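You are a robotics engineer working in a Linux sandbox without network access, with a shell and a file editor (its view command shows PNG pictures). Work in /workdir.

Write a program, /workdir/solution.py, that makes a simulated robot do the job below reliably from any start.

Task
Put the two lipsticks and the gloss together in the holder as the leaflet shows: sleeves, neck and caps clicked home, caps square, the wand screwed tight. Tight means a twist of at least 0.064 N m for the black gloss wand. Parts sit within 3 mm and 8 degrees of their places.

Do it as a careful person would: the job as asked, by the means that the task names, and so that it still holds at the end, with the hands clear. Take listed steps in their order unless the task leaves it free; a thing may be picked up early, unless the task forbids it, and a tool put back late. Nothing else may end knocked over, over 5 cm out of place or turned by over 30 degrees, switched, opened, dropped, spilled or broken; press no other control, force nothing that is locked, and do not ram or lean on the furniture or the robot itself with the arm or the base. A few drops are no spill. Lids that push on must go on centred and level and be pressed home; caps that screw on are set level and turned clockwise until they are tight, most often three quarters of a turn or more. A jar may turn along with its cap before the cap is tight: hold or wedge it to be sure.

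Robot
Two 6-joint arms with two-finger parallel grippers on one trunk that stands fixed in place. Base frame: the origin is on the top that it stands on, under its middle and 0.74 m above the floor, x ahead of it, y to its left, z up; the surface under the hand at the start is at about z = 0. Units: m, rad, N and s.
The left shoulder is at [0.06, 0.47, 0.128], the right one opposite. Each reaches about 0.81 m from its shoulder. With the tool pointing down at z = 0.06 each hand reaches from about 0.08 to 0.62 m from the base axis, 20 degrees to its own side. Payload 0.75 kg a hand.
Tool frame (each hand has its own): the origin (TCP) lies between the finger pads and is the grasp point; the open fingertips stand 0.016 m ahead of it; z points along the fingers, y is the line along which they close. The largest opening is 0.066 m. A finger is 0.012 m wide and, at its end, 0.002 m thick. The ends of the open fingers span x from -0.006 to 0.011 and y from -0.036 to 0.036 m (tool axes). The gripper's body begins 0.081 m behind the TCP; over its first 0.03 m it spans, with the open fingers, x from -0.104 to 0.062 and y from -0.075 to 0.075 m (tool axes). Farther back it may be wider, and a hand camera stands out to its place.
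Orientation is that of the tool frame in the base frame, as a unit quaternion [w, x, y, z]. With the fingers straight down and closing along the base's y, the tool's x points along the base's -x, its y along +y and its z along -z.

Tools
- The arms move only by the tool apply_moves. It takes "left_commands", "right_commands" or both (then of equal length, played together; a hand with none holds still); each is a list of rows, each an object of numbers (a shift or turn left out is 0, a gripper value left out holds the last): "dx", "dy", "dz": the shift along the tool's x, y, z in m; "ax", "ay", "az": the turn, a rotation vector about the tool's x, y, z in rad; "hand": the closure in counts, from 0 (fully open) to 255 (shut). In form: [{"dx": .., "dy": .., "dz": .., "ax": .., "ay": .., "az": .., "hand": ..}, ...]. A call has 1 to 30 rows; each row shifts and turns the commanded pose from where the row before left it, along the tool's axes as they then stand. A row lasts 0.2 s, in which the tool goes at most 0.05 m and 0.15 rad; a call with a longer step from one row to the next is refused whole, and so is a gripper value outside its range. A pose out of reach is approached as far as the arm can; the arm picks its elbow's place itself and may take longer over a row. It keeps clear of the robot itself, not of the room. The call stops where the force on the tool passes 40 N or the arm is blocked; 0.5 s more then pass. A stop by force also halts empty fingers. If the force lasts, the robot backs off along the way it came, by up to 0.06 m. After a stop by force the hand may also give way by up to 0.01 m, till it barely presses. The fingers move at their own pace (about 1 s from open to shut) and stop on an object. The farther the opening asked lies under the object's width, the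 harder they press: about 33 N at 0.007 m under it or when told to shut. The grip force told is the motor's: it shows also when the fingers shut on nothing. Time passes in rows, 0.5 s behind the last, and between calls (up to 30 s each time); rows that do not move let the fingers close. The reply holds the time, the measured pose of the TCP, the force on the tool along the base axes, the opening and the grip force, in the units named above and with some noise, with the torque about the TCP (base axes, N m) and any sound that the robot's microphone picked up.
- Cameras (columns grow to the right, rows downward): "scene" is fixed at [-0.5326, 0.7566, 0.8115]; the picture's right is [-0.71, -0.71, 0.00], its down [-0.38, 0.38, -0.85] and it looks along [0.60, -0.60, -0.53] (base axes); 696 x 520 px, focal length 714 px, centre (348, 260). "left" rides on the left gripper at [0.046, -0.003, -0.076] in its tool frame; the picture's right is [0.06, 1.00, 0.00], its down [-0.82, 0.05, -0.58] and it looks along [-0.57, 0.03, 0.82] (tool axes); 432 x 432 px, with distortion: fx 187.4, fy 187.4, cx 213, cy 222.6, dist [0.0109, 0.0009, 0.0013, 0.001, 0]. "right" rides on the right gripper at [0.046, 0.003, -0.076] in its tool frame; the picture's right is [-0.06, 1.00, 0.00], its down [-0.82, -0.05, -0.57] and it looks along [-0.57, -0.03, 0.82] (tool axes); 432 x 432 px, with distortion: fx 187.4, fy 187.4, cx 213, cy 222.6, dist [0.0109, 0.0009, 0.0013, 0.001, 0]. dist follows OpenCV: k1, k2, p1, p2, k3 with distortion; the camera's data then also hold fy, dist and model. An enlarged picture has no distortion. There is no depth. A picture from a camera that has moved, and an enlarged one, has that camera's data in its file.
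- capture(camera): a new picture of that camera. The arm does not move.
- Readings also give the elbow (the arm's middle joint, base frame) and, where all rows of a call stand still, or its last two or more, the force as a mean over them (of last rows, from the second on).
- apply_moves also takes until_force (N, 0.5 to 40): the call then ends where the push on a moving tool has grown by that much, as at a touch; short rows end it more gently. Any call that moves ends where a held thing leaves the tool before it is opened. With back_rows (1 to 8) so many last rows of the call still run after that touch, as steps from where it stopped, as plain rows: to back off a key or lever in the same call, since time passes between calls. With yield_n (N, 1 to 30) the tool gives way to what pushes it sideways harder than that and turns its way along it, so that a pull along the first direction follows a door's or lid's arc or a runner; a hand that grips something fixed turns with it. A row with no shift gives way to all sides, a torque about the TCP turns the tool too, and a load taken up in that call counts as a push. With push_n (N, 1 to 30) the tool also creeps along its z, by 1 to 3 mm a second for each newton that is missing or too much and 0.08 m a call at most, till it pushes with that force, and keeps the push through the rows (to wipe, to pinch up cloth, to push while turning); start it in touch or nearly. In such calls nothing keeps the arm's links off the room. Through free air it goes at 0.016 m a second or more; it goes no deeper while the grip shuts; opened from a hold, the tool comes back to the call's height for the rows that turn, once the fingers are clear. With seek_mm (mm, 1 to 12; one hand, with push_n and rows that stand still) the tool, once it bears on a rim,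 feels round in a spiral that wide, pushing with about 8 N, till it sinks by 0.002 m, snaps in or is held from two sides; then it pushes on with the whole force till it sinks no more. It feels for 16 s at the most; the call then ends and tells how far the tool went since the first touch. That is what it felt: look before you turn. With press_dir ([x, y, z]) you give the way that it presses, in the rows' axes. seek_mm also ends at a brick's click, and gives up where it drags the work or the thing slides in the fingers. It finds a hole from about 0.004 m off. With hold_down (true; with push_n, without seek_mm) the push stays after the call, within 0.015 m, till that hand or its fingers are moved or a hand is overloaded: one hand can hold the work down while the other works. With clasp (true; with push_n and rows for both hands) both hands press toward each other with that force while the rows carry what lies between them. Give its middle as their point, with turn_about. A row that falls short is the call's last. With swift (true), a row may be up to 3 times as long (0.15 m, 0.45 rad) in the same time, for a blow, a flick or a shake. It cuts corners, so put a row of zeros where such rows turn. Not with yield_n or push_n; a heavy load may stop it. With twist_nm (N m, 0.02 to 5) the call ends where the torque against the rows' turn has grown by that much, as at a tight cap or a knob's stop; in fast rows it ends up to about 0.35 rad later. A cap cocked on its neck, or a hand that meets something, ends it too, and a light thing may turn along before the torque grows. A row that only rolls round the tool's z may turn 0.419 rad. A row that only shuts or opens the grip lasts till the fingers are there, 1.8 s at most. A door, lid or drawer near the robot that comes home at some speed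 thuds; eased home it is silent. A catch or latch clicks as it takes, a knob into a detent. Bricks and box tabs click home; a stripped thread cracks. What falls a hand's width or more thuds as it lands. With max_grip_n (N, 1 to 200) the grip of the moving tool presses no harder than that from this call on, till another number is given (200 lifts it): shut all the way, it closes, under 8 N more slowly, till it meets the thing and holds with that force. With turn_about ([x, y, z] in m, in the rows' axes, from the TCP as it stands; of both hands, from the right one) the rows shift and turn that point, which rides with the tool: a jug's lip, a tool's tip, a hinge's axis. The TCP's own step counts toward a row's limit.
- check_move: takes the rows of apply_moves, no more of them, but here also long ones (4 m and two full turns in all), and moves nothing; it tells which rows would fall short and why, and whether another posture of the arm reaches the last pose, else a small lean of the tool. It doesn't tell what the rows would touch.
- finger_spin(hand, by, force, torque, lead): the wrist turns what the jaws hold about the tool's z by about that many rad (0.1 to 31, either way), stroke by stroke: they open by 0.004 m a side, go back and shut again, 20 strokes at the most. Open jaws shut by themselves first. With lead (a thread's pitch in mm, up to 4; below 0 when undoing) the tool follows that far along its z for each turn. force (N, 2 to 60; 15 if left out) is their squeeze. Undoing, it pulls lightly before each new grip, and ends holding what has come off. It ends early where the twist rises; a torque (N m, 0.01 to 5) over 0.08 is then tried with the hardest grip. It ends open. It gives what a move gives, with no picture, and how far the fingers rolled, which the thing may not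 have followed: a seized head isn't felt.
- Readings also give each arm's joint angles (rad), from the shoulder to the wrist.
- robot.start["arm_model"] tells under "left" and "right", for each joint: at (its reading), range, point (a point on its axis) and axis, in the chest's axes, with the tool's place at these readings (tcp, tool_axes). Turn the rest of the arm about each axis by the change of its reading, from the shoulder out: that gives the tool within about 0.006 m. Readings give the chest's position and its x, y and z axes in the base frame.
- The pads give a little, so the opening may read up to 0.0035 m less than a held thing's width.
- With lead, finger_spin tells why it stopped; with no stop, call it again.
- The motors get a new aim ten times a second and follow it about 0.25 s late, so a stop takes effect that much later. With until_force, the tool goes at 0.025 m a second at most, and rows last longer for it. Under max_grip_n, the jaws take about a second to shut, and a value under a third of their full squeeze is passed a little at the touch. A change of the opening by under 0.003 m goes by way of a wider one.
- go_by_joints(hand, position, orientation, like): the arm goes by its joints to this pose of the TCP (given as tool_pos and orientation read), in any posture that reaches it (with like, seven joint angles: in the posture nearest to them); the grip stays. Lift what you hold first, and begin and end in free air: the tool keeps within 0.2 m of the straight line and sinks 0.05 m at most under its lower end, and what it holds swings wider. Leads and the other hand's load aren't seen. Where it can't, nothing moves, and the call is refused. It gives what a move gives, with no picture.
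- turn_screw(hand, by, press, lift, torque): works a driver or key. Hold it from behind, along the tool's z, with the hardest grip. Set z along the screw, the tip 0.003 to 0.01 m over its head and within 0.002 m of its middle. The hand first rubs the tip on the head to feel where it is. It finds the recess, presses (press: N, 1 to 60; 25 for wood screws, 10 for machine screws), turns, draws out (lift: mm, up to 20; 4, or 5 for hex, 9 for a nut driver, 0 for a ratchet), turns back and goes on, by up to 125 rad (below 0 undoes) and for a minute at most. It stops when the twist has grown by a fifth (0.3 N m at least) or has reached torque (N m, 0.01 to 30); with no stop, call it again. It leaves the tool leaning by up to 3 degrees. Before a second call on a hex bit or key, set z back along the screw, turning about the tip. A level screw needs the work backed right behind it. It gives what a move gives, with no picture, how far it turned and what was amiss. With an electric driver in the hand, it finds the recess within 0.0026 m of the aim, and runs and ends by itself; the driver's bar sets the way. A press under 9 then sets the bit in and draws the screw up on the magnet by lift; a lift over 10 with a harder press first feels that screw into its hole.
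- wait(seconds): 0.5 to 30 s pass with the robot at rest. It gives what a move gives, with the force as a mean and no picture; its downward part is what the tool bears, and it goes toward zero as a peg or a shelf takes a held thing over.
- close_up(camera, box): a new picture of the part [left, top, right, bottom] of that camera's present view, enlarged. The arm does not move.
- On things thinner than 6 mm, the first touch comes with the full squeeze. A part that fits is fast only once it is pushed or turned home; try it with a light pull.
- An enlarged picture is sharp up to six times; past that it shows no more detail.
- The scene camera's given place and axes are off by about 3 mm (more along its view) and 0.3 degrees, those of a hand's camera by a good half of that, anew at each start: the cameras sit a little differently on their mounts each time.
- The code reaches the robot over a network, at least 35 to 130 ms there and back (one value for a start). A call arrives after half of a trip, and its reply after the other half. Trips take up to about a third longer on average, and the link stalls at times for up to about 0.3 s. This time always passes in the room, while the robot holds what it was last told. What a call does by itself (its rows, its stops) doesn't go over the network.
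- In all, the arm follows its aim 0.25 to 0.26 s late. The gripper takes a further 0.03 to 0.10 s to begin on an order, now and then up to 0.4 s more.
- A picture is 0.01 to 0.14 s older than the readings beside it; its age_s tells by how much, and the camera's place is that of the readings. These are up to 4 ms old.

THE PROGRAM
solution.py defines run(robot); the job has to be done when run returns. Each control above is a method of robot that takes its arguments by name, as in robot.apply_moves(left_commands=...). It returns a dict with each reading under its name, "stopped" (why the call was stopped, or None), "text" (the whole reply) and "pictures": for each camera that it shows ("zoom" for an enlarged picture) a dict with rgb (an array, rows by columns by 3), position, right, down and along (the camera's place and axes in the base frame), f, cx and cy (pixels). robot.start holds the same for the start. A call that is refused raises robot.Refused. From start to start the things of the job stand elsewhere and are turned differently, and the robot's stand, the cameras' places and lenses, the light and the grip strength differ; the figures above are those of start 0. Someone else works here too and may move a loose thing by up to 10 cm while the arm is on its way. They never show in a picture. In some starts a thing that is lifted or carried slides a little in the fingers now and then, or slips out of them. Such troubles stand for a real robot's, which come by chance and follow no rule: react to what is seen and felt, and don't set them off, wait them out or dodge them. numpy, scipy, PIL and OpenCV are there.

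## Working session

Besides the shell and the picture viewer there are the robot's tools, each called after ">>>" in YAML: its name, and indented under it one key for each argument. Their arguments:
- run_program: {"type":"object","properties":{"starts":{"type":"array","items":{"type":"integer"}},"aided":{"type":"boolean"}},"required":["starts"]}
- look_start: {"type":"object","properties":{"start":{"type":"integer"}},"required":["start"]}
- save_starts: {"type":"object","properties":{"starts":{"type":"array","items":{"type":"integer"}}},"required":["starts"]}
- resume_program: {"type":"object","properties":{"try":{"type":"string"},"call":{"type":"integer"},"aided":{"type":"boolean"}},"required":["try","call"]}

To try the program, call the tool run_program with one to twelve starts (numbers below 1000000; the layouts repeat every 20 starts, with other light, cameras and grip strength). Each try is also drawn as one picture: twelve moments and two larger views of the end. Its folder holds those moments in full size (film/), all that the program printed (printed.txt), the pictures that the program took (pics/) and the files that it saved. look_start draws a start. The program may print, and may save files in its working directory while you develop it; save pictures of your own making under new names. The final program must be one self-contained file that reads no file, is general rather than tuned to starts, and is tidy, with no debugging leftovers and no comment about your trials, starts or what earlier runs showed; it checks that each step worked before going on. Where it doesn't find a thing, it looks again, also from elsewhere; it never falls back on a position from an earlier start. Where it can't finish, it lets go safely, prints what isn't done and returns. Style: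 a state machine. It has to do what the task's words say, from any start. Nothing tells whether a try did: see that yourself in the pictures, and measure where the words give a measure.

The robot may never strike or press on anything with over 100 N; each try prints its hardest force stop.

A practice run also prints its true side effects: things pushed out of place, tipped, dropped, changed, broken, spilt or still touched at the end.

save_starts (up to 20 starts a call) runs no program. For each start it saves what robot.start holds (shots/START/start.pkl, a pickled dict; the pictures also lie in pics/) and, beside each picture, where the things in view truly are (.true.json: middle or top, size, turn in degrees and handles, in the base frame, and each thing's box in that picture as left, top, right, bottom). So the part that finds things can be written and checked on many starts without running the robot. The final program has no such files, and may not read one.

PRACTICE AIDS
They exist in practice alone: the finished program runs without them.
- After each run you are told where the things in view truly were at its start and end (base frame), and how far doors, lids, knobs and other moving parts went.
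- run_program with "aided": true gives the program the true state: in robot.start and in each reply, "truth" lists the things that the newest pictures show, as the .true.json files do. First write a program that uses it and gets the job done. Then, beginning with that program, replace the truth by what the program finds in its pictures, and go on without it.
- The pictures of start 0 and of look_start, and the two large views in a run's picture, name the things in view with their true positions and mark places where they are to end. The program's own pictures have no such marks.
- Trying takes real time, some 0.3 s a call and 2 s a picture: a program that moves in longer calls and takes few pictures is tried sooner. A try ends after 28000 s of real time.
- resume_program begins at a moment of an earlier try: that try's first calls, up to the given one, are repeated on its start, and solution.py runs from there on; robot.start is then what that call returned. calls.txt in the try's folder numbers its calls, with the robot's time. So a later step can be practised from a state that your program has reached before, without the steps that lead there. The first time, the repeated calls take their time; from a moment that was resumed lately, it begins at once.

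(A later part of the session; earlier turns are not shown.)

```bash
cd /workdir && cat src/e_arm.py src/f_scene.py
```

```text
# ---------------------------------------------------------------------------- arms

SAG = np.array([0, 0.2, 0.1, 0.5, 0.25, 0]) * DEG  # per N m of the arm's weight
FRICTION = np.array([0.16, 0.42, 0.38, 0.12, 0.21, 0.12]) * DEG
LOAD_FRICTION = np.array([0, 0.105, 0, 0, 0, 0]) * DEG  # per N m
STIFFNESS = np.array([55, 265, 227, 10.4, 37, 10.4])  # N m per rad
FINE = 0.12 * DEG  # a joint is not driven against its friction for less
SCATTER = 0.25 * DEG  # of where a joint comes to rest
PICTURE_SIZE = 432


class Stopped(Exception):
    """The robot ended a move early."""


class Arm:
    """One arm, steered in true poses, with its joints' sag and friction allowed for."""

    def __init__(self, robot, name, calibration, sounds):
        self.robot, self.name, self.calibration, self.sounds = robot, name, calibration, sounds
        model = robot.start["arm_model"][name]
        chest = np.array(robot.start["chest position"])
        self.linkage = Linkage(np.round(chest, 3) + model["point"][1])
        self.side = np.sign(self.linkage.shoulder[1])
        u, _, vt = np.linalg.svd(np.array(model["tool_axes"]).T)
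        self.lens = View(robot.start["pictures"][name])
        self.mount = inverse(pose(chest + model["tcp"], u @ vt)) @ self.lens.pose
        self.trim = np.eye(4)  # what the last picture showed beyond the calibration
        self.failures = []  # joint angles at which a move went wrong
        self.read(robot.start)
        self.anchor()

    def read(self, reply):
        w, *xyz = reply[f"{self.name}_orientation"]
        self.q = self.linkage.joints(pose(reply[f"{self.name}_tool_pos"], Rotation.from_quat([*xyz, w]).as_matrix()))
        self.opening = reply[f"{self.name}_width"]
        self.sounds += re.findall(r"snap|pop", str(reply.get("heard", "")))

    def anchor(self):
        """Takes note that the robot now holds the arm where it is."""
        self.aim = self.q - self.rest_band(self.q)[0]

    @property
    def tool(self):
        return self.trim @ self.calibration.true_tool(self, self.q, self.calibration.errors(self))

    @property
    def offsets(self):
        return self.calibration.errors(self)[:6]

    @property
    def camera_in_tool(self):
        return nudged(self.mount, self.calibration.errors(self)[10:])

    def joints(self, T):
        """The readings at which the tool truly has that pose."""
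        q = self.linkage.joints(inverse(self.trim) @ T) - self.offsets
        q[1:5] -= self.calibration.errors(self)[6:10] * (self.linkage.weight(q)[1:5] - USUAL_LOAD)
        return q

    def rest_band(self, q):
        """The middle and half width of the range, off their aim, in which the joints come to rest."""
        load = self.linkage.weight(q)
        return SAG * load, FRICTION + LOAD_FRICTION * np.abs(load)

    def rows_to(self, aim):
        """The rows that take the commanded pose to that of these joint angles."""
        for count in itertools.count(int(np.abs(aim - self.aim).max() / 0.145) + 1):
            poses = self.linkage.tool(np.linspace(self.aim, aim, count + 1))
            steps = inverse(poses[:-1]) @ poses[1:]
            steps = np.c_[steps[:, :3, 3], turn_vector(steps[:, :3, :3])]
            if (np.linalg.norm(steps.reshape(-1, 2, 3), axis=2) < (0.049, 0.148)).all():
                self.aim = aim
                return [dict(zip(("dx", "dy", "dz", "ax", "ay", "az"), step)) for step in steps.tolist()]

    def send(self, rows, **options):
        for k in range(0, len(rows), 30):
            reply = self.robot.apply_moves(**{f"{self.name}_commands": rows[k:k + 30]}, **options)
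            self.read(reply)
            if reply["stopped"] or "out of reach" in reply["text"]:
                self.anchor()
                raise Stopped(reply["stopped"] or "a pose is out of reach")

    def follow(self, path, learn=True):
        """Runs through a list of joint readings, and learns from where it ends."""
        rows, last, expected, lean = [], self.q, self.q, 0
        for q in path:
            sag, friction = self.rest_band(q)
            lean = np.clip(lean + (q - last) / FINE, -1, 1)
            aim = q - sag + friction * lean
            expected = np.clip(expected, aim + sag - friction, aim + sag + friction)
            rows += self.rows_to(aim)
            last = q
        self.send(rows)
        if learn:
            miss = self.q - expected
            self.aim = self.aim + miss - 0.65 * miss.clip(-SCATTER, SCATTER)

    def move(self, goal, step=0.012):
        """Goes to a pose in a straight line, easing in and out."""
        start = self.tool
        swing = np.linalg.norm(turn_vector(start[:3, :3].T @ goal[:3, :3]))
        count = int(1.5 * max(distance(start, goal) / step, swing / 0.12)) + 1
        shares = (1 - np.cos(np.linspace(0, np.pi, count + 1)[1:])) / 2
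        self.follow([self.joints(between(start, goal, share)) for share in shares])

    def eased(self, path, step=0.04):
        """Joint readings along a path, one for each row, easing in and out."""
        path = np.array(path)
        shifts = np.linalg.norm(np.diff(self.linkage.tool(path)[:, :3, 3], axis=0), axis=1)
        rows = np.r_[0, np.maximum(shifts / step, np.abs(np.diff(path, axis=0)).max(1) / 0.12).cumsum()]
        shares = np.linspace(0, 1, int(np.ceil(1.25 * rows[-1])) + 1)[1:]
        shares -= np.sin(2 * np.pi * shares) / (8 * np.pi)
        return np.stack([np.interp(shares * rows[-1], rows, column) for column in path.T], 1)

    def miss(self, goal, point):
        """How far a point of the hand, or one a finger's length from it, is off its place."""
        error = inverse(goal) @ self.tool
        return max(np.linalg.norm(carry(error, point) - point), 0.05 * np.linalg.norm(turn_vector(error[:3, :3])))

    def settle(self, goal, tolerance, point=FINGER_TIP, tries=3):
        """Corrects the pose in free air till a point of the hand is that near to its place."""
        for _ in range(tries):
            if self.miss(goal, point) > tolerance:
                self.follow([self.joints(goal)])

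    def press(self, point, force):
        """Adds a downward force at a point of the hand, without shifting the hand sideways."""
        self.send(self.rows_to(self.aim + self.linkage.torques(self.q, point, -force * UP) / STIFFNESS))

    def rest(self):
        """Takes the drive off the joints, so that they do not creep on."""
        self.follow([self.q], learn=False)

    def feel_for_hole(self, way):
        """Feels round on the rim that the held part bears on, and pushes it that way where it passes."""
        self.read(self.robot.apply_moves(**{f"{self.name}_commands": [{"dz": 0}] * 5}, push_n=12, seek_mm=3,
                                         press_dir=(way @ self.tool[:3, :3]).tolist()))
        self.anchor()

    def roll(self, step, count, **options):
        """Turns the wrist alone, clockwise; false if a twist that is given as an option ends that."""
        self.aim = self.aim + self.linkage.sense * step * count * np.eye(6)[5]
        try:
            self.send([{"az": step}] * count, **options)
        except Stopped as stop:
            if "torque grew" not in str(stop):
                raise
            return False
        return True

    def set_opening(self, opening, force=200):
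        self.send([{"hand": int(round(255 * np.clip(1 - opening / FULL_OPENING, 0, 1)))}], max_grip_n=force)

    def photograph(self, bodies, box=(0, 0, PICTURE_SIZE, PICTURE_SIZE)):
        """A view from the hand's camera, placed by the board where the bodies don't hide it."""
        view = View(self.robot.close_up(camera=self.name, box=[int(b) for b in box])["pictures"]["zoom"])
        return self.place_view(view, bodies)

    def place_view(self, view, bodies=()):
        q = self.linkage.joints(view.pose @ inverse(self.mount))
        view.agreement = self.calibration.update(self, view, q, bodies)
        view.board = self.calibration.board
        self.trim = view.pose @ inverse(self.calibration.true_tool(self, q, self.calibration.errors(self)) @ self.camera_in_tool)
        return view

    def zoom_at(self, points, bodies, least=36):
        """An enlarged view of some points, of at least so many pixels round them."""
        pixels = self.lens.pixels(carry(inverse(self.tool @ self.camera_in_tool), points))
        half = int(np.clip(np.ptp(pixels, axis=0).max() / 2 + least / 3, least, 120))
        middle = ((pixels.min(0) + pixels.max(0)) // 2).clip(half, PICTURE_SIZE - half)
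        return self.photograph(bodies, (*(middle - half), *(middle + half)))


# ---------------------------------------------------------------------------- the scene

CELL = 3 * MM
POSTS = [(0, 0, 0.052, 0.11), (0, 0, 0.025, 0.6),  # the robot's trunk and shoulders: x, y, radius and height
         *((0.06, y, radius, height) for y in (0.47, -0.47) for radius, height in ((0.105, 0.01), (0.072, 0.2)))]
CLUTTER_HEIGHT = 35 * MM
COLOURLESS = ("plain", "black")
SEATS = {  # in mm: the height of a part's foot in its seat, and how far it goes down to get there
    CASE: (18, 12), TUBE: (18, 12), SLEEVE: (24, 18), BULLET: (52, 20), CAP: (42, 46), NECK: (76, 8), WAND: (38, 60)}
CLICKING = (SLEEVE, CAP, NECK)
WAND_STAND = pose(np.array([80, -215, 16]) * MM)


@dataclass(eq=False)
class Part:
    name: str
    solid: Solid
    colour: str
    pocket: int  # counted from the holder's middle toward its left
    pose: np.ndarray = None  # of its foot, None while it is held or lost
    views: list = field(default_factory=list)  # those that show it at this pose
    rival: np.ndarray = None  # a pose with the ends changed over that the views allow as well
    socket: np.ndarray = None  # the pose of the socket that it stands in, if any

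    @property
    def middle(self):
        return carry(self.pose, self.solid.middle)

    @property
    def hull(self):
        return carry(self.pose, self.solid.hull)

    @property
    def depth(self):
        """How far it goes into or over what is under it."""
        return SEATS[self.solid][1] * MM

    @property
    def sunk(self):
        """How much of it its socket hides."""
        return {CAP: 0, WAND: WAND.sections[-1, 0]}.get(self.solid, self.depth)

    def put(self, T, socket=None):
        self.pose, self.views, self.rival, self.socket = T, [], None, socket


def leaflet_parts():
    """The parts, in the leaflet's order."""
    return [Part("garnet case", CASE, "garnet", 1), Part("petal case", CASE, "petal", 0),
            Part("gloss tube", TUBE, "coral", -1),
            Part("gold sleeve", SLEEVE, "gold", 1), Part("silver sleeve", SLEEVE, "plain", 0),
            Part("garnet bullet", BULLET, "garnet", 1), Part("petal bullet", BULLET, "petal", 0),
            Part("garnet cap", CAP, "garnet", 1), Part("petal cap", CAP, "petal", 0),
            Part("wiper neck", NECK, "plain", -1), Part("gloss wand", WAND, "black", -1)]


def box_clearance(box, points):
    T, half = box
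    gap = np.abs(carry(inverse(T), points)) - half
    return np.linalg.norm(np.maximum(gap, 0), axis=-1) + np.minimum(gap.max(-1), 0)


def post_clearance(points):
    return np.min([np.maximum(np.hypot(points[..., 0] - x, points[..., 1] - y) - radius, points[..., 2] - height)
                   for x, y, radius, height in POSTS], 0)


class Scene:
    """The fixed things on the table and the parts' last known places."""

    def __init__(self, calibration, parts):
        self.calibration, self.parts = calibration, parts
        self.leaflet = None
        self.clutter = np.zeros(2), np.ones((1, 1))

    @property
    def blocks(self):
        board, holder = self.calibration.board, self.calibration.holder
        return [(board @ T, half) for T, half in [BOARD_SLAB, *BOARD_BLOCKS]] + [(holder @ HOLDER_BLOCK[0], HOLDER_BLOCK[1])]

    def floor(self, points):
        """The height of the table, the board or a block under points."""
        level = np.zeros(points.shape[:-1])
        for T, half in self.blocks:
            over = (np.abs(carry(inverse(T), points)[..., :2]) < half[:2]).all(-1)
            level[over] = 2 * half[2]
        return level

    def leaflet_clearance(self, points):
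        x, y, z = np.moveaxis(carry(inverse(self.leaflet), points), -1, 0)
        before = (LEAFLET_LEAN * z - x) / np.hypot(1, LEAFLET_LEAN)
        return np.maximum(np.maximum(before, np.abs(y) - LEAFLET_WIDTH / 2), z - LEAFLET_HEIGHT)

    def clutter_gap(self, points):
        """How far points lie, seen from above, from the large things beside the board."""
        corner, gaps = self.clutter
        return sample(gaps, (points[..., 1::-1] - corner[::-1]) / CELL)

    def others(self, part=None):
        return [other for other in self.parts if other is not part and other.pose is not None]

    def clearance(self, points, skip=None, floor=True):
        """How far points lie from all things but the skipped part; the clutter is soft and never quite in the way."""
        gaps = [self.leaflet_clearance(points), post_clearance(points)]
        gaps += [box_clearance(box, points) for box in self.blocks[not floor:]] + [points[..., 2]] * floor
        gaps += [part.solid.clearance(carry(inverse(part.pose), points)) for part in self.others(skip)]
        gaps += [np.maximum(self.clutter_gap(points), points[..., 2] - CLUTTER_HEIGHT).clip(2 * MM)]
        return np.min(gaps, 0)

    def seat(self, part):
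        return self.calibration.holder @ pose((0, part.pocket * POCKET_PITCH * MM, SEATS[part.solid][0] * MM))

    def vacant(self, part, T):
        """Whether the part can have that pose without lying in another thing."""
        core = carry(T, part.solid.core)
        return min(self.leaflet_clearance(core).min(), post_clearance(core * (1, 1, 0)).min()) > 0 and all(
            other.solid.clearance(carry(inverse(other.pose), core)).min() > 0
            and part.solid.clearance(carry(inverse(T) @ other.pose, other.solid.core)).min() > 0
            for other in self.others(part))

    def lookalikes(self, view, colour):
        """The pixels of fixed things that share a part's colour."""
        mask = np.zeros(view.hidden.shape, np.uint8)
        view.cover(mask, carry(self.leaflet, [z * LEAFLET_SLOPE + (0, y, 0) for z in np.linspace(0, LEAFLET_HEIGHT, 6)
                                              for y in np.linspace(-0.5, 0.5, 9) * LEAFLET_WIDTH]))
        for x, y, radius, height in POSTS if colour in COLOURLESS else []:
            view.cover(mask, np.vstack([radius * compass(12) + (x, y, z) for z in (0, min(height, 0.12))]))
        labels = self.calibration.holder @ HOLDER_LABELS[0], HOLDER_LABELS[1]
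        for T, half in self.blocks[1:] if colour == "plain" else [labels]:
            view.cover(mask, carry(T, BOX_CORNERS * half))
        return cv2.dilate(mask, np.ones((5, 5), np.uint8))

    def rested(self, solid, poses):
        """The poses moved up or down till the solid lies on what is under it."""
        points = carry_each(poses, solid.hull)
        poses = poses.copy()
        poses[:, 2, 3] += (self.floor(points) - points[..., 2]).max(1)
        return poses

    def find_leaflet(self, views):
        """Places the leaflet by the border between its paper and the table."""
        board = self.calibration.board
        border = LEAFLET.rows[:, :3]
        inward = 3 * MM * np.where(LEAFLET.rows[:, 3:4] == 0, LEAFLET_SLOPE, -np.sign(border) * (0, 1, 0))

        def contrast(place):
            T = board @ flat_pose(*place)
            total = 0
            for view in views:
                inside, outside = view.project(carry(T, [border + inward, border - inward]))
                paper = sample(view.tint("plain"), inside) * sample(view.tint("ground"), outside)
                total += (paper * view.shows(inside)).sum()
            return total

        place = (0.15, 0, 0)
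        for xs, ys, yaws in ((np.arange(-0.03, 0.12, 0.003), [0], np.arange(-6, 7, 1.5) * DEG),
                             ([0], np.arange(-0.2, 0.2, 0.004), [0])):
            along = about_z(place[2])[:2, :2]
            place = max((place + np.r_[along @ (x, y), yaw] for x in xs for y in ys for yaw in yaws), key=contrast)
        start = board @ flat_pose(*place)
        x, _, _ = adjust(lambda poses, reach: [Match(v, LEAFLET, T, reach) for v, T in zip(views, poses)],
                         lambda x: [inverse(v.pose) @ start @ flat_pose(*x) for v in views],
                         np.zeros(3), about_zero(5 * MM, 5 * MM, 2 * DEG), (6, 4, 3))
        self.leaflet = start @ flat_pose(*x)
```

```bash
cd /workdir && cat src/g_finding.py src/h_planning.py
```

```text
# ---------------------------------------------------------------------------- finding parts

LEVELS = np.arange(5, 75, 6) * MM
LEAST_LIKENESS = {"plain": 0.1, "black": 0.2, "gold": 0.2, "petal": 0.25, "garnet": 0.25, "coral": 0.25}
SURE_MARGIN, FAIR_MARGIN = 30, 15  # by how much one way round must explain the views better than another
LEEWAY = 8 * MM  # how far from its last place a part is looked for
SPREAD = np.r_[[1.5 * MM] * 3, 3 * DEG, 3 * DEG, 6 * DEG]


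def likeness(solid, colour, poses, views):
    """How well each pose explains the views' edges and colours, in mm of edge, and the length of edge seen."""
    total, length = np.zeros(len(poses)), np.zeros(len(poses))
    for view in views:
        seen = inverse(view.pose) @ poses
        points, tangents, weights, outer = solid.outline(-np.einsum("nij,ni->nj", seen[:, :3, :3], seen[:, :3, 3]))
        points, tangents = carry_each(seen, points), tangents @ seen[:, :3, :3].transpose(0, 2, 1)
        pixels, core = view.pixels(points), view.pixels(carry_each(seen, solid.core))
        x, y = np.moveaxis(unit(tangents[..., :2] - points[..., :2] / points[..., 2:] * tangents[..., 2:]), 2, 0)
        grain = sample(view.grain, pixels)
        edge = grain[..., 0] * (y * y - x * x) - 2 * grain[..., 1] * x * y
        across = np.stack([-y, x], 2)
        across *= np.sign((across * (pixels - core.mean(1, keepdims=True))).sum(2, keepdims=True))
        across *= 1.5 + 0.8 * MM * view.focal / np.maximum(points[..., 2:], 0.03)
        tint = view.tint(colour)
        border = sample(tint, pixels - across) - sample(tint, pixels + across)
        filling = sample(tint, core).mean(1, keepdims=True)
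        weights = weights * view.shows(pixels) / MM
        total += (weights * (edge - 0.3 + outer * (0.4 * border + 0.5 * filling - 0.15))).sum(1)
        length += weights.sum(1)
    return total, length


def moved(solid, poses, steps):
    """The poses shifted, and turned about the solid's middle, along the base axes."""
    turns = Rotation.from_rotvec(steps[:, 3:]).as_matrix() @ poses[:, :3, :3]
    return pose(carry_each(poses, solid.middle[None])[:, 0] + steps[:, :3] - turns @ solid.middle, turns)


def climb(solid, colour, poses, views, spread, settle=None):
    """A random search for the likeliest pose near some poses: its likeness per mm of edge, and the pose."""
    random = np.random.default_rng(0)
    for scale in (1, 1, 0.7, 0.5, 0.3, 0.2):
        best = poses[np.argsort(-likeness(solid, colour, poses, views)[0])[:8]]
        steps = random.normal(size=(120, 6)) * scale * spread
        steps[:len(best)] = 0
        poses = moved(solid, np.resize(best, (120, 4, 4)), steps)
        poses = settle(solid, poses) if settle else poses
    total, length = likeness(solid, colour, poses, views)
    k = total.argmax()
    return total[k] / (length[k] + 60), poses[k]


def fit(solid, T, views, doubts, start=None):
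    """The pose near T whose edges lie on those in the views; the fit begins at start."""
    start = T if start is None else start
    step = np.r_[carry(start, solid.middle) - carry(T, solid.middle), turn_vector(start[:3, :3] @ T[:3, :3].T)]

    def place(x):
        return moved(solid, T[None], x[None])[0]

    step, _, _ = adjust(lambda poses, reach: [Match(view, solid, P, reach) for view, P in zip(views, poses)],
                        lambda x: [inverse(view.pose) @ place(x) for view in views],
                        step, about_zero(*doubts), (5, 4, 3), noise=1.5)
    return place(step)


def facing(views, point, count=8):
    """The views that show a point largest."""
    showing = [view for view in views if view.shows(view.project(point), -20)]
    return sorted(showing, key=lambda view: np.linalg.norm(view.pose[:3, 3] - point) / view.focal)[:count]


def at_rest(solid, T):
    """The pose turned onto the nearest way of resting on a level face, and the angle that this takes."""
    up = T[2, :3]
    tilt = solid.rests[np.abs(solid.rests - np.arccos(np.clip(up[2], -1, 1))).argmin()]
    side = np.arctan2(up[1], up[0])
    side -= wrapped(side, np.pi / 2) * solid.square
    level = T[:3, :3] @ about_z(side) @ about_y(tilt) @ UP
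    angle = angle_between(level, UP)
    return moved(solid, T[None], np.r_[0, 0, 0, angle * unit(np.cross(level, UP))][None])[0], angle


def reversals(solid, T):
    """The pose, and the others in which the solid fills about the same space."""
    turns = [np.eye(3), about_y(np.pi)]
    if solid.square and solid.length < 1.2 * solid.width:
        turns += [about_z(k * np.pi / 2) @ about_y(np.pi / 2) for k in range(4)]
    if solid.slant:
        turns = [R @ about_z(k * np.pi / 4) for R in turns for k in range(8)]
    return np.array([T @ pose(solid.middle - R @ solid.middle, R) for R in turns])


def levelled(scene, solid, T):
    """A loose solid's pose, set level if it nearly is, and the doubts about it."""
    level, angle = at_rest(solid, T)
    if angle > 8 * DEG:
        return T, np.r_[[2 * MM] * 3, [4 * DEG] * 3]
    return scene.rested(solid, level[None])[0], np.r_[2 * MM, 2 * MM, 0.3 * MM, 0.5 * DEG, 0.5 * DEG, 6 * DEG]


def ways_round(scene, part, T, views):
    """A loose part's reversals, each fitted to the views, and how well each explains them."""
    T, doubts = levelled(scene, part.solid, T)
    options = np.array([fit(part.solid, option, views, doubts) for option in scene.rested(part.solid, reversals(part.solid, T))])
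    scores = np.zeros(len(options))
    for view in views:
        own = np.array([fit(part.solid, option, [view], np.r_[[0.7 * MM] * 3, [DEG] * 3]) for option in options])
        scores += likeness(part.solid, part.colour, own, [view])[0]
    return options, scores


def place_part(scene, part, T, views):
    """Sets a loose part's pose from a rough one and the views of it, telling its ends apart where they allow."""
    options, scores = ways_round(scene, part, T, views)
    scores -= FAIR_MARGIN * (options[:, 2, 2] < -0.9)
    best = scores.argmax()
    rivals = np.where(options[:, :3, 2] @ options[best, :3, 2] < 0.7, scores, -np.inf)
    part.pose, part.views = options[best], views
    part.rival = options[rivals.argmax()] if scores[best] - rivals.max() < SURE_MARGIN else None


def reversed_in(scene, part, view):
    """Whether a view plainly shows a loose part another way round; if so, its pose is set right."""
    options, scores = ways_round(scene, part, part.pose, [view])
    other = options[:, :3, 2] @ part.pose[:3, 2] < 0.7
    plain = scores[other].max() > scores[~other].max() + FAIR_MARGIN
    if plain:
        part.put(options[scores.argmax()])
    return plain


def in_socket(part, socket, views):
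    """The likeness and the pose of a part that stands in a socket or on its mouth."""
    solid, spins = part.solid.above(part.sunk - MM), HEADINGS[::2] if part.solid.slant else [0]
    poses = np.array([socket @ pose(z * UP, about_z(spin)) for z in np.arange(-4 * MM, part.depth + MM, MM) for spin in spins])
    score, T = climb(solid, part.colour, poses, views, SPREAD * (0.4, 0.4, 0.4, 0.1, 0.1, 0.5))
    rise = T[2, 3] - socket[2, 3]
    upright = pose(socket[:3, 3] + rise * (rise > 6 * MM) * UP, about_z(np.arctan2(T[1, 0], T[0, 0])))
    return score, fit(solid, upright, views, np.r_[0.8 * MM, 0.8 * MM, 1.5 * MM, DEG, DEG, 5 * DEG], T)


def refind(scene, part, views):
    """Corrects a part's pose by fresh views; false if they do not show it about there."""
    if part.socket is None:
        shifts = np.linspace(-0.75, 0.75, 7) * LEEWAY
        poses = np.array([shifted(part.pose, (x, y, 0)) for x in shifts for y in shifts])
        score, T = climb(part.solid, part.colour, poses, views, SPREAD, scene.rested)
        level, doubts = levelled(scene, part.solid, pose(T[:3, 3], between(part.pose, T, 0.5)[:3, :3]))
        T = fit(part.solid, level, views, doubts, T)
    else:
        score, T = in_socket(part, part.socket, views)
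    shift = np.linalg.norm((carry(T, part.solid.middle) - part.middle)[:2])
    part.pose = T
    return score > LEAST_LIKENESS[part.colour] and shift < LEEWAY


def seen_hold(part, hold, tool, views):
    """The part's pose in the tool frame, as the hand's own view and one from the side show it."""
    views = [view.from_frame(tool) for view in views]
    doubts = np.r_[1.5 * MM, 0.2 * MM, 1.0 * MM, 0.5 * DEG, 3 * DEG, 0.5 * DEG]
    _, kept = climb(part.solid, part.colour, hold[None], views, np.r_[MM, 0, 1.5 * MM, 0, DEG, 0])
    kept = fit(part.solid, hold, views, doubts, kept)
    tilts = np.outer(np.arange(-40, 41, 2) * DEG, (0, 1, 0))
    swung = np.array([pose(PAD, turn(tilt)) @ pose(-PAD) @ hold for tilt in tilts])
    _, slid = climb(part.solid, part.colour, swung, views, np.r_[2 * MM, 0, 3 * MM, 0, 2 * DEG, 0])
    slid = fit(part.solid, slid, views, doubts * (2, 1, 4, 1, 2, 1))
    scores, lengths = likeness(part.solid, part.colour, np.array([kept, slid]), views)
    return slid if scores[1] > scores[0] + 0.15 * lengths[0] else kept


def peaks(values, places, spacing, least, count):
    """The places of the highest local maxima."""
    top = (values == ndimage.maximum_filter(values, spacing)) & (values > least)
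    return places[top][np.argsort(-values[top])[:count]]


class Search:
    """Looks for lost parts in a set of views, within a box on the table."""

    def __init__(self, scene, views, low, high, colours):
        self.scene, self.views = scene, views
        self.grid = np.stack(np.meshgrid(np.arange(low[0], high[0], CELL), np.arange(low[1], high[1], CELL), LEVELS,
                                         indexing="ij"), -1)
        free = (self.grid[..., 2] > scene.floor(self.grid) + 2 * MM) & (scene.leaflet_clearance(self.grid) > 0)
        for part in scene.others():
            free &= part.solid.clearance(carry(inverse(part.pose), self.grid)) > 3 * MM
        self.volumes = {colour: free * volume for colour, volume in self.vote(sorted({"plain", *colours}))}

    def vote(self, colours):
        """Each colour with the share of the views that show it in each cell."""
        votes, voters = np.zeros((2, len(colours), *self.grid.shape[:3]), np.float32)
        for view in self.views:
            pixels = view.project(self.grid)
            shown = view.shows(pixels)
            for k, colour in enumerate(colours):
                fixed = self.scene.lookalikes(view, colour)
                view.tint(colour)[fixed > 0] = 0
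                votes[k][shown] += sample(view.tint(colour), pixels[shown])
                voters[k][shown] += 1 - 0.75 * sample(fixed, pixels[shown])
        return zip(colours, votes / (voters + 0.5))

    def colour_spots(self, colour):
        """The places where a colour gathers, the likeliest first."""
        columns = ndimage.gaussian_filter(self.volumes[colour], (1, 1, 0.5)).max(2)
        return peaks(ndimage.white_tophat(columns, 13), self.grid[:, :, 0], 7, 0.12, 10)

    def ring_spots(self, solid):
        """The places where a ring shows at the height of a standing solid's top."""
        low, high = self.grid[0, 0, 0], self.grid[-1, -1, 0]
        tops = np.stack(np.meshgrid(np.arange(low[0], high[0], MM), np.arange(low[1], high[1], MM), [0.0]), -1)[:, :, 0]
        tops[..., 2] = np.minimum(self.scene.floor(tops), BOARD_TOP) + solid.length
        votes, voters = 0, 0.5
        for view in self.views:
            pixels = view.project(tops)
            shown = view.shows(pixels)[..., None]
            votes, voters = votes + shown * grain_of(sample(view.image, pixels), 0.7), voters + shown
        x, y = np.meshgrid(np.arange(-10, 11), np.arange(-10, 11))
        band = np.exp(-(np.hypot(x, y) - solid.sections[-1, 2] / 2 / MM + 0.5) ** 2)
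        rings = sum(cv2.filter2D((votes / voters)[..., k], -1, wave(2 * np.arctan2(y, x)) * band / band.sum())
                    for k, wave in enumerate((np.cos, np.sin)))
        return peaks(rings, tops, 15, 0.15, 5)

    def poses_over(self, part, spot):
        """Poses in which the part covers a spot and much of its colour, standing, leaning or lying."""
        solid, count = part.solid, 6000
        random = np.random.default_rng(0)
        tilts = random.choice([0, 0, 0, 28, 68, 90, 90, 90, 90, 110, 180], count) * DEG
        turns = about_z(random.uniform(0, 2 * np.pi, count)) @ about_y(tilts)
        pins = solid.core[random.integers(len(solid.core), size=count)]
        places = spot - (turns @ pins[..., None])[..., 0] + random.normal(size=(count, 3)) * 2 * MM
        poses = self.scene.rested(solid, pose(places, turns))
        cells = (carry_each(poses, solid.core) - self.grid[0, 0, 0]) / (CELL, CELL, LEVELS[1] - LEVELS[0])
        filling = ndimage.map_coordinates(self.volumes[part.colour], np.moveaxis(cells, 2, 0), order=1).mean(1)
        return poses[np.argsort(-filling)[:400]]

    def candidates(self, part):
        """The poses that the part may have, each after its likeness."""
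        starts = [self.poses_over(part, spot) for spot in self.colour_spots(part.colour)]
        if not part.solid.square:
            starts += [pose(top - part.solid.length * UP)[None] for top in self.ring_spots(part.solid)]
        return [climb(part.solid, part.colour, poses, facing(self.views, carry(poses[0], part.solid.middle)),
                      SPREAD, self.scene.rested) for poses in starts]

    def oddness(self, part, T):
        """What to take off the likeness of a pose on a block or on clutter, which can mimic a part."""
        core = carry(T, part.solid.core)
        on_clutter = part.colour in COLOURLESS and self.scene.clutter_gap(core).mean() < 6 * MM
        return 0.2 * (self.scene.floor(core).mean() > 2 * BOARD_TOP) + 0.25 * on_clutter

    def map_clutter(self):
        """Notes the large things beside the board: the cloth and the robot's own feet."""
        large = ndimage.grey_opening(ndimage.median_filter(self.volumes["plain"][:, :, 0], 3), 9) > 0.35
        large[0, 0] = True
        gaps = ndimage.distance_transform_edt(~large) - ndimage.distance_transform_edt(large)
        self.scene.clutter = self.grid[0, 0, 0, :2], gaps * CELL

    def locate(self, parts):
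        """Gives each of the parts the likeliest pose that no other part takes up; the first may be in its seat."""
        found = [(score - self.oddness(part, T), T, part, None) for part in parts for score, T in self.candidates(part)]
        for part in parts[:1]:
            seat = self.scene.seat(part)
            found.append((*in_socket(part, seat, facing(self.views, carry(seat, part.solid.middle))), part, seat))
        for score, T, part, socket in sorted(found, key=lambda candidate: -candidate[0]):
            if part.pose is None and score > LEAST_LIKENESS[part.colour]:
                if socket is not None:
                    part.put(T, socket)
                elif self.scene.vacant(part, T):
                    place_part(self.scene, part, T, facing(self.views, carry(T, part.solid.middle), 6))


# ---------------------------------------------------------------------------- planning
< truncated lines 275-280 >
...35, 45, 55, 65, 75, 90, 105, 115, 125, 135, 145)).ravel() * DEG
HEADINGS = np.arange(0, 360, 15) * DEG
FINGER_GAPS = {6 * MM: 0, 3 * MM: 0.5}  # room beside a part, and what speaks against it
DETOUR = 4  # the cost of putting a part down on the way
HOVER = 18 * MM
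TRAVEL_LEVEL = 90 * MM
SCREW_GRIP = np.array([0, 0, 90]) * MM  # where the TCP is on the wand
BODY_SLABS = [  # two opposite corners of each, in mm
    ((-30, -75, -68), (33, 75, -68)), ((-30, -75, -95), (33, 75, -95)), ((33, -22, -68), (62, 22, -84)),
    ((-45, -24, -100), (-103, 24, -93)), ((-112, -24, -110), (-95, 24, -150)), ((62, -22, -111), (30, 22, -140)),
    ((-32, -32, -170), (32, 32, -170)), ((-32, -32, -220), (32, 32, -220))]


def outline_points(corners, step):
    """Points along a closed polygon, at most that far apart."""
    return np.vstack([np.linspace(a, b, int(np.linalg.norm(b - a) / step) + 1, endpoint=False)
                      for a, b in zip(corners, np.roll(corners, 1, 0))])


def hand_points(opening, step=9 * MM):
    """Points all over the hand, in the tool frame."""
    finger = np.vstack([outline_points(finger_section(back, opening), step * (1 + back / 60))
                        for back in (0, 5, 11, 19, 29, 42, 58, 74)])
    body = [outline_points(np.array([a, (a[0], b[1], a[2]), b, (b[0], a[1], b[2])]) * MM, 2 * step) for a, b in BODY_SLABS]
    return np.vstack([finger, finger * (1, -1, 1), *body])


HAND_HULL = hand_points(20 * MM, step=1)


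def hand_bodies(arm):
    """The corners of an arm's two fingers and of its gripper's body."""
    finger = np.vstack([finger_section(back, arm.opening) for back in (0, 52, 74)])
    return [carry(arm.tool, points) for points in (finger, finger * (1, -1, 1), HAND_HULL[HAND_HULL[:, 2] < -60 * MM])]


def hold_at(height, tilt, shift=0.0):
    """A part's pose in the tool frame when the pads have it at that height on its axis."""
    R = tool_axes(0, tilt)
    return inverse(pose((shift, 0, height) - R @ PAD, R))


def holds(solid):
    """The ways to hold a solid, each after what speaks against it."""
    end, *sides = np.array(GRIP_HEIGHTS[solid]) * MM
    found = [(0.0, hold_at(end, tilt)) for tilt in END_TILTS]
    bites = {5 * MM: 0.2, (-2 if solid.square else 2.5) * MM: 1.0}
    for (k, height), tilt, bite in itertools.product(enumerate(sides), SIDE_TILTS, bites):
        centred = 3 * MM * abs(np.sin(tilt)) + 5 * MM * abs(np.cos(tilt))
        found.append((0.2 * k + bites[bite], hold_at(height, tilt, np.sign(tilt) * (bite - centred))))
    return found


def held_width(solid, hold):
    height = carry(inverse(hold), PAD)[2]
    bottoms, tops, widths = solid.sections.T
    return widths[(bottoms < height + 2.5 * MM) & (tops > height - 2.5 * MM)].max(initial=widths.min())


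def unspun(hold):
    """The hold with the part turned about its axis till its y lies along the tool's."""
    return hold @ pose(R=about_z(np.arctan2(-hold[1, 0], hold[1, 1])))


def spun_like(solid, T, model):
    """The pose turned about the solid's axis toward the model, as far as the solid's symmetry allows."""
    M = T[:3, :3].T @ model[:3, :3]
    spin = np.arctan2(M[1, 0] - M[0, 1], M[0, 0] + M[1, 1])
    return T @ pose(R=about_z(spin - solid.square * wrapped(spin, np.pi / 2)))


def squared(solid, hold):
    """The hold once the pads have centred the part and laid it flat between them."""
    pinch = carry(inverse(hold), PAD)[2] * UP
    axis = unit(hold[:3, 2] * (1, 0, 1))
    flat = pose(R=np.stack([np.cross((0, 1, 0), axis), (0, 1, 0), axis], 1))
    R = spun_like(solid, flat, hold)[:3, :3]
    return pose(carry(hold, pinch) * (1, 0, 1) - R @ pinch, R)


def backed_off(tools, rise):
    """Poses that much higher, reached without moving along the line on which the fingers close."""
    way = UP - tools[..., 2:3, 1] * tools[..., :3, 1]
    return pose(tools[..., :3, 3] + np.asarray(rise)[..., None] * way / np.maximum(way[..., 2:], 0.3), tools[..., :3, :3])


def strain(arm, tools):
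    """What each pose asks of the arm; infinite beyond its joints' ranges, under the table and by the other arm."""
    q = arm.linkage.joints(tools)
    room = np.minimum(q - JOINT_LOW, JOINT_HIGH - q)
    cost = (np.clip(1 - room / 0.3, 0, None) ** 2).sum(1) + 0.4 * q[:, 3] ** 2 + 0.03 * q[:, 5] ** 2
    cost += sum(DETOUR * np.exp(-((q - failed) ** 2).sum(1) / 0.3) for failed in arm.failures)
    lowest = (tools[:, 2, :3] @ HAND_HULL.T).min(1) + tools[:, 2, 3]
    across = -arm.side * (tools[:, 1, 3:] - tools[:, 1, 2:3] * (0, HAND_LENGTH))
    return np.where((room.min(1) > 0.08) & (lowest > 0) & (across.max(1) < 0.2), cost, np.inf)


@dataclass
class Move:
    """A pose at which a hand closes, opens or looks."""
    cost: float = np.inf
    arm: Arm = None
    tool: np.ndarray = None
    opening: float = FULL_OPENING
    rise: float = 0.0  # how far above it the hand arrives

    @property
    def hover(self):
        return backed_off(self.tool, self.rise)


class Choice:
    """Poses that would serve one purpose, with what they cost before the things around them are counted."""

    def __init__(self, arm, tools, costs, opening, rises=0.0):
        self.arm, self.tools, self.opening = arm, tools, opening
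        self.rises = np.broadcast_to(rises, len(tools))
        self.costs = costs + strain(arm, tools)
        usable = np.isfinite(self.costs)
        self.costs[usable] += 0.5 * strain(arm, backed_off(tools[usable], self.rises[usable]))
        self.least = self.costs.min()

    def best(self, scene, limit=np.inf, skip=None):
        points = hand_points(self.opening)
        wanted = np.clip(4.8 * MM - 0.11 * points[:, 2], 0, 12 * MM)
        order, move = np.argsort(self.costs), Move()
        for batch in np.array_split(order, len(order) // 24 + 1):
            batch = batch[self.costs[batch] < min(limit, move.cost)]
            if not len(batch):
                break
            room = np.min([scene.clearance(carry_each(backed_off(self.tools[batch], rise), points), skip) / wanted
                           for rise in (0, HOVER)], (0, 2))
            costs = np.where(room > 0.15, self.costs[batch] + 4 * np.clip(1 - room, 0, None) ** 2, np.inf)
            if costs.min() < move.cost:
                k = batch[costs.argmin()]
                move = Move(costs.min(), self.arm, self.tools[k], self.opening, self.rises[k])
        return move


def cheapest(moves):
    return min(moves, key=lambda move: move.cost, default=Move())


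class Planner:
    """Finds how one part gets nearer to its seat: straight in, or stood up or laid down on a free spot first."""

    def __init__(self, scene, arms, part):
        self.scene, self.arms, self.part = scene, arms, part
        self.yaws = np.arange(0, 360, 90 if part.solid.square else 10) * DEG
        self.seats = scene.seat(part) @ pose(R=about_z(self.yaws))
        self.stops, self.stop_costs = self.stopovers()

    def free_spots(self):
        """The roomiest level place in each patch of the work area, and its room."""
        x, y = np.meshgrid(np.arange(-20, 12) * 0.01, np.arange(-36, 36) * 0.01, indexing="ij")
        places = carry(self.scene.calibration.board, np.stack([x, y, 0 * x], -1))
        places = places.reshape(4, 8, 8, 9, 3).transpose(0, 2, 1, 3, 4).reshape(32, 72, 3)
        places[..., 2] = self.scene.floor(places)
        reach = self.part.solid.length / 2 + 8 * MM
        level = np.ptp(self.scene.floor(places[:, :, None] + reach * compass(8)), axis=2) < MM
        room = level * self.scene.clearance(places + 12 * MM * UP, self.part, floor=False)
        best = np.arange(32), room.argmax(1)
        roomy = room[best] > reach + 10 * MM
        return places[best][roomy], room[best][roomy]

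    def stopovers(self):
        """The poses in which the part can be left on the way, and what the rest of the way then costs."""
        solid = self.part.solid
        spots, room = self.free_spots()
        drawbacks = 2 * (25 * MM / room) ** 2 + (np.linalg.norm(spots - self.seats[0, :3, 3], axis=1) / 0.3) ** 2
        end = hold_at(GRIP_HEIGHTS[solid][0] * MM, 0)
        stops, costs = [], []
        for tilt in (0, 90 * DEG, -90 * DEG)[solid is WAND:]:
            turns = np.tile(about_z(HEADINGS) @ about_y(tilt), (len(spots), 1, 1))
            poses = self.scene.rested(solid, pose(np.repeat(spots, len(HEADINGS), 0) - turns @ solid.middle, turns))
            if tilt:
                grips = [pose(R=about_z(yaw)) @ inverse(hold_at(GRIP_HEIGHTS[solid][1] * MM, lean * DEG))
                         for yaw in (0, np.pi) for lean in (55, -35)]
                onward = DETOUR + np.min([strain(arm, poses @ grip) for arm in self.arms for grip in grips], 0).clip(0, DETOUR)
            else:
                onward = np.min([Choice(arm, self.seats @ inverse(end), 0, 0, self.seat_rise).least
                                 + strain(arm, backed_off(poses @ pose(R=about_z(yaw)) @ inverse(end), 2 * HOVER))
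                                 for arm in self.arms for yaw in np.arange(4) * np.pi / 2], 0).clip(0, 1.5 * DETOUR)
            stops.append(poses)
            costs.append(DETOUR + onward + np.repeat(drawbacks, len(HEADINGS)))
        return np.vstack(stops), np.concatenate(costs)

    @property
    def seat_rise(self):
        return self.part.depth + HOVER * 2 / 3

    def placings(self, arm, hold):
        """The choice of seating a part that is held so, and that of putting it down."""
        opening = held_width(self.part.solid, hold) + 8 * MM
        grip = inverse(unspun(hold))
        lean = np.arccos(np.clip(-hold[2, 2], -1, 1))
        spare = carry(grip, finger_section(0, 0))[:, 2].min() - self.part.sunk
        cost = (lean / (20 * DEG)) ** 2 if spare > (MM if self.part.solid in CLICKING else -3.5 * MM) else np.inf
        return (Choice(arm, self.seats @ grip, cost, opening, self.seat_rise),
                Choice(arm, self.stops @ grip, self.stop_costs, opening, HOVER))

    def pickings(self, arm, hold, cost):
        """The choices of closing on the part where it lies so as to hold it so."""
        solid = self.part.solid
        top = self.part.hull[:, 2].max()
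        for (gap, tightness), skew in itertools.product(FINGER_GAPS.items(), (0, 12, 24) if solid.square else (0,)):
            yaws = np.r_[self.yaws + skew * DEG, self.yaws - skew * DEG] if skew else self.yaws
            tools = self.part.pose @ pose(R=about_z(yaws)) @ inverse(hold)
            opening = held_width(solid, hold) * (np.cos(skew * DEG) + np.sin(skew * DEG)) + 2 * gap
            tips = carry_each(tools, np.vstack([finger_section(0, opening) * (1, side, 1) for side in (1, -1)]))
            costs = cost + tightness + (skew / 12) ** 2 + 4 * tools[:, 2, 1] ** 2
            yield Choice(arm, tools, costs, opening, top + HOVER - tips[..., 2].min(1))

    def pick(self):
        """The grasp that begins the cheapest way on."""
        options = []
        for arm, (cost, hold) in itertools.product(self.arms, holds(self.part.solid)):
            pickings = [choice for choice in self.pickings(arm, hold, cost) if np.isfinite(choice.least)]
            if pickings:
                placings = self.placings(arm, hold)
                options.append((min(c.least for c in pickings), min(c.least for c in placings), pickings, placings))
        best, lowest = Move(), np.inf
        for pick_bound, place_bound, pickings, placings in sorted(options, key=lambda option: option[0] + option[1]):
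            if pick_bound + place_bound >= lowest:
                break
            move = cheapest(choice.best(self.scene, lowest - place_bound) for choice in pickings)
            if move.cost + place_bound < lowest:
                onward = cheapest(choice.best(self.scene, lowest - move.cost, self.part) for choice in placings)
                if move.cost + onward.cost < lowest:
                    best, lowest = move, move.cost + onward.cost
        return best

    def place(self, arm, hold, reluctance):
        """Where to take a part that is held so, and whether that is its seat."""
        seating, stop = (choice.best(self.scene, skip=self.part) for choice in self.placings(arm, hold))
        seating.cost += reluctance
        return cheapest((seating, stop)), seating.cost < stop.cost


def screwing_grasp(scene, arms, part):
    """A grasp from straight above, with the wrist's axis on the seat's and room for the wrist to roll."""
    tools = pose(carry(scene.seat(part), SCREW_GRIP), tool_axes(HEADINGS))
    return cheapest(Choice(arm, tools, (arm.linkage.sense * arm.linkage.joints(tools)[:, 5] + 0.6) ** 2,
                           part.solid.width + 8 * MM, 2 * HOVER).best(scene) for arm in arms)


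def viewpoint(scene, arms, part, side):
    """A pose from which a hand's camera sees a part from near and from about that side."""
    heading, tilt, reach = (a.ravel() for a in np.meshgrid(HEADINGS, np.arange(-40, 61, 10) * DEG, (0.12, 0.15, 0.19)))
    turns = tool_axes(heading, tilt)
    sight = -turns[:, :, 2]
    rays = part.middle + sight[:, None] * np.arange(0.015, 0.12, 0.005)[:, None]
    costs = (np.arccos(np.clip(sight @ side, -1, 1)) / (25 * DEG)) ** 2 + reach / 0.04
    costs += 4 * (scene.clearance(rays, part).min(1) < 3 * MM)
    return cheapest(Choice(arm, pose(part.middle + reach[:, None] * sight - turns @ arm.mount[:3, 3], turns),
                           costs, arm.opening).best(scene) for arm in arms)


def stretch(scene, arm, start, end, points):
    """Joint readings from start to end, raised at the shoulder till the points pass clear; and the least room."""
    raising = np.array([0, -1.0, 0, 0, 0, 0])
    lifts = np.arange(0, 0.7, 0.035)
    straight = np.linspace(start, end, int(np.abs((end - start) * (3, 3, 2, 1, 1, 0.7)).max() / 0.15) + 2)
    tools = arm.linkage.tool(straight[:, None] + lifts[:, None] * raising + arm.offsets)
    swept = carry_each(tools.reshape(-1, 4, 4), points)
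    room = np.minimum(scene.clearance(swept) - 15 * MM, swept[..., 2] - TRAVEL_LEVEL).min(1).reshape(len(straight), -1)
    needed = ndimage.maximum_filter1d(np.minimum(room, 0).argmax(1), 3)
    needed = np.minimum(np.maximum.accumulate(needed), np.maximum.accumulate(needed[::-1])[::-1])
    return straight + lifts[needed, None] * raising, room[np.arange(len(straight)), needed].min()


def route(scene, arm, goal, load=()):
    """Joint readings that take the hand and its load up, across and down to a pose."""
    points = np.vstack([hand_points(arm.opening, 30 * MM), np.reshape(load, (-1, 3))])
    end, ready = arm.joints(goal), arm.joints(pose((0.27, 0.4 * arm.linkage.shoulder[1], 0.16), tool_axes(0)))
    across, room = stretch(scene, arm, arm.q, end, points)
    if room < -8 * MM:
        legs, rooms = zip(stretch(scene, arm, arm.q, ready, points), stretch(scene, arm, ready, end, points))
        across = np.vstack(legs) if min(rooms) > room else across
    return [*arm.eased([arm.q, across[0]]), *arm.eased(across), *arm.eased([across[-1], end])]
```

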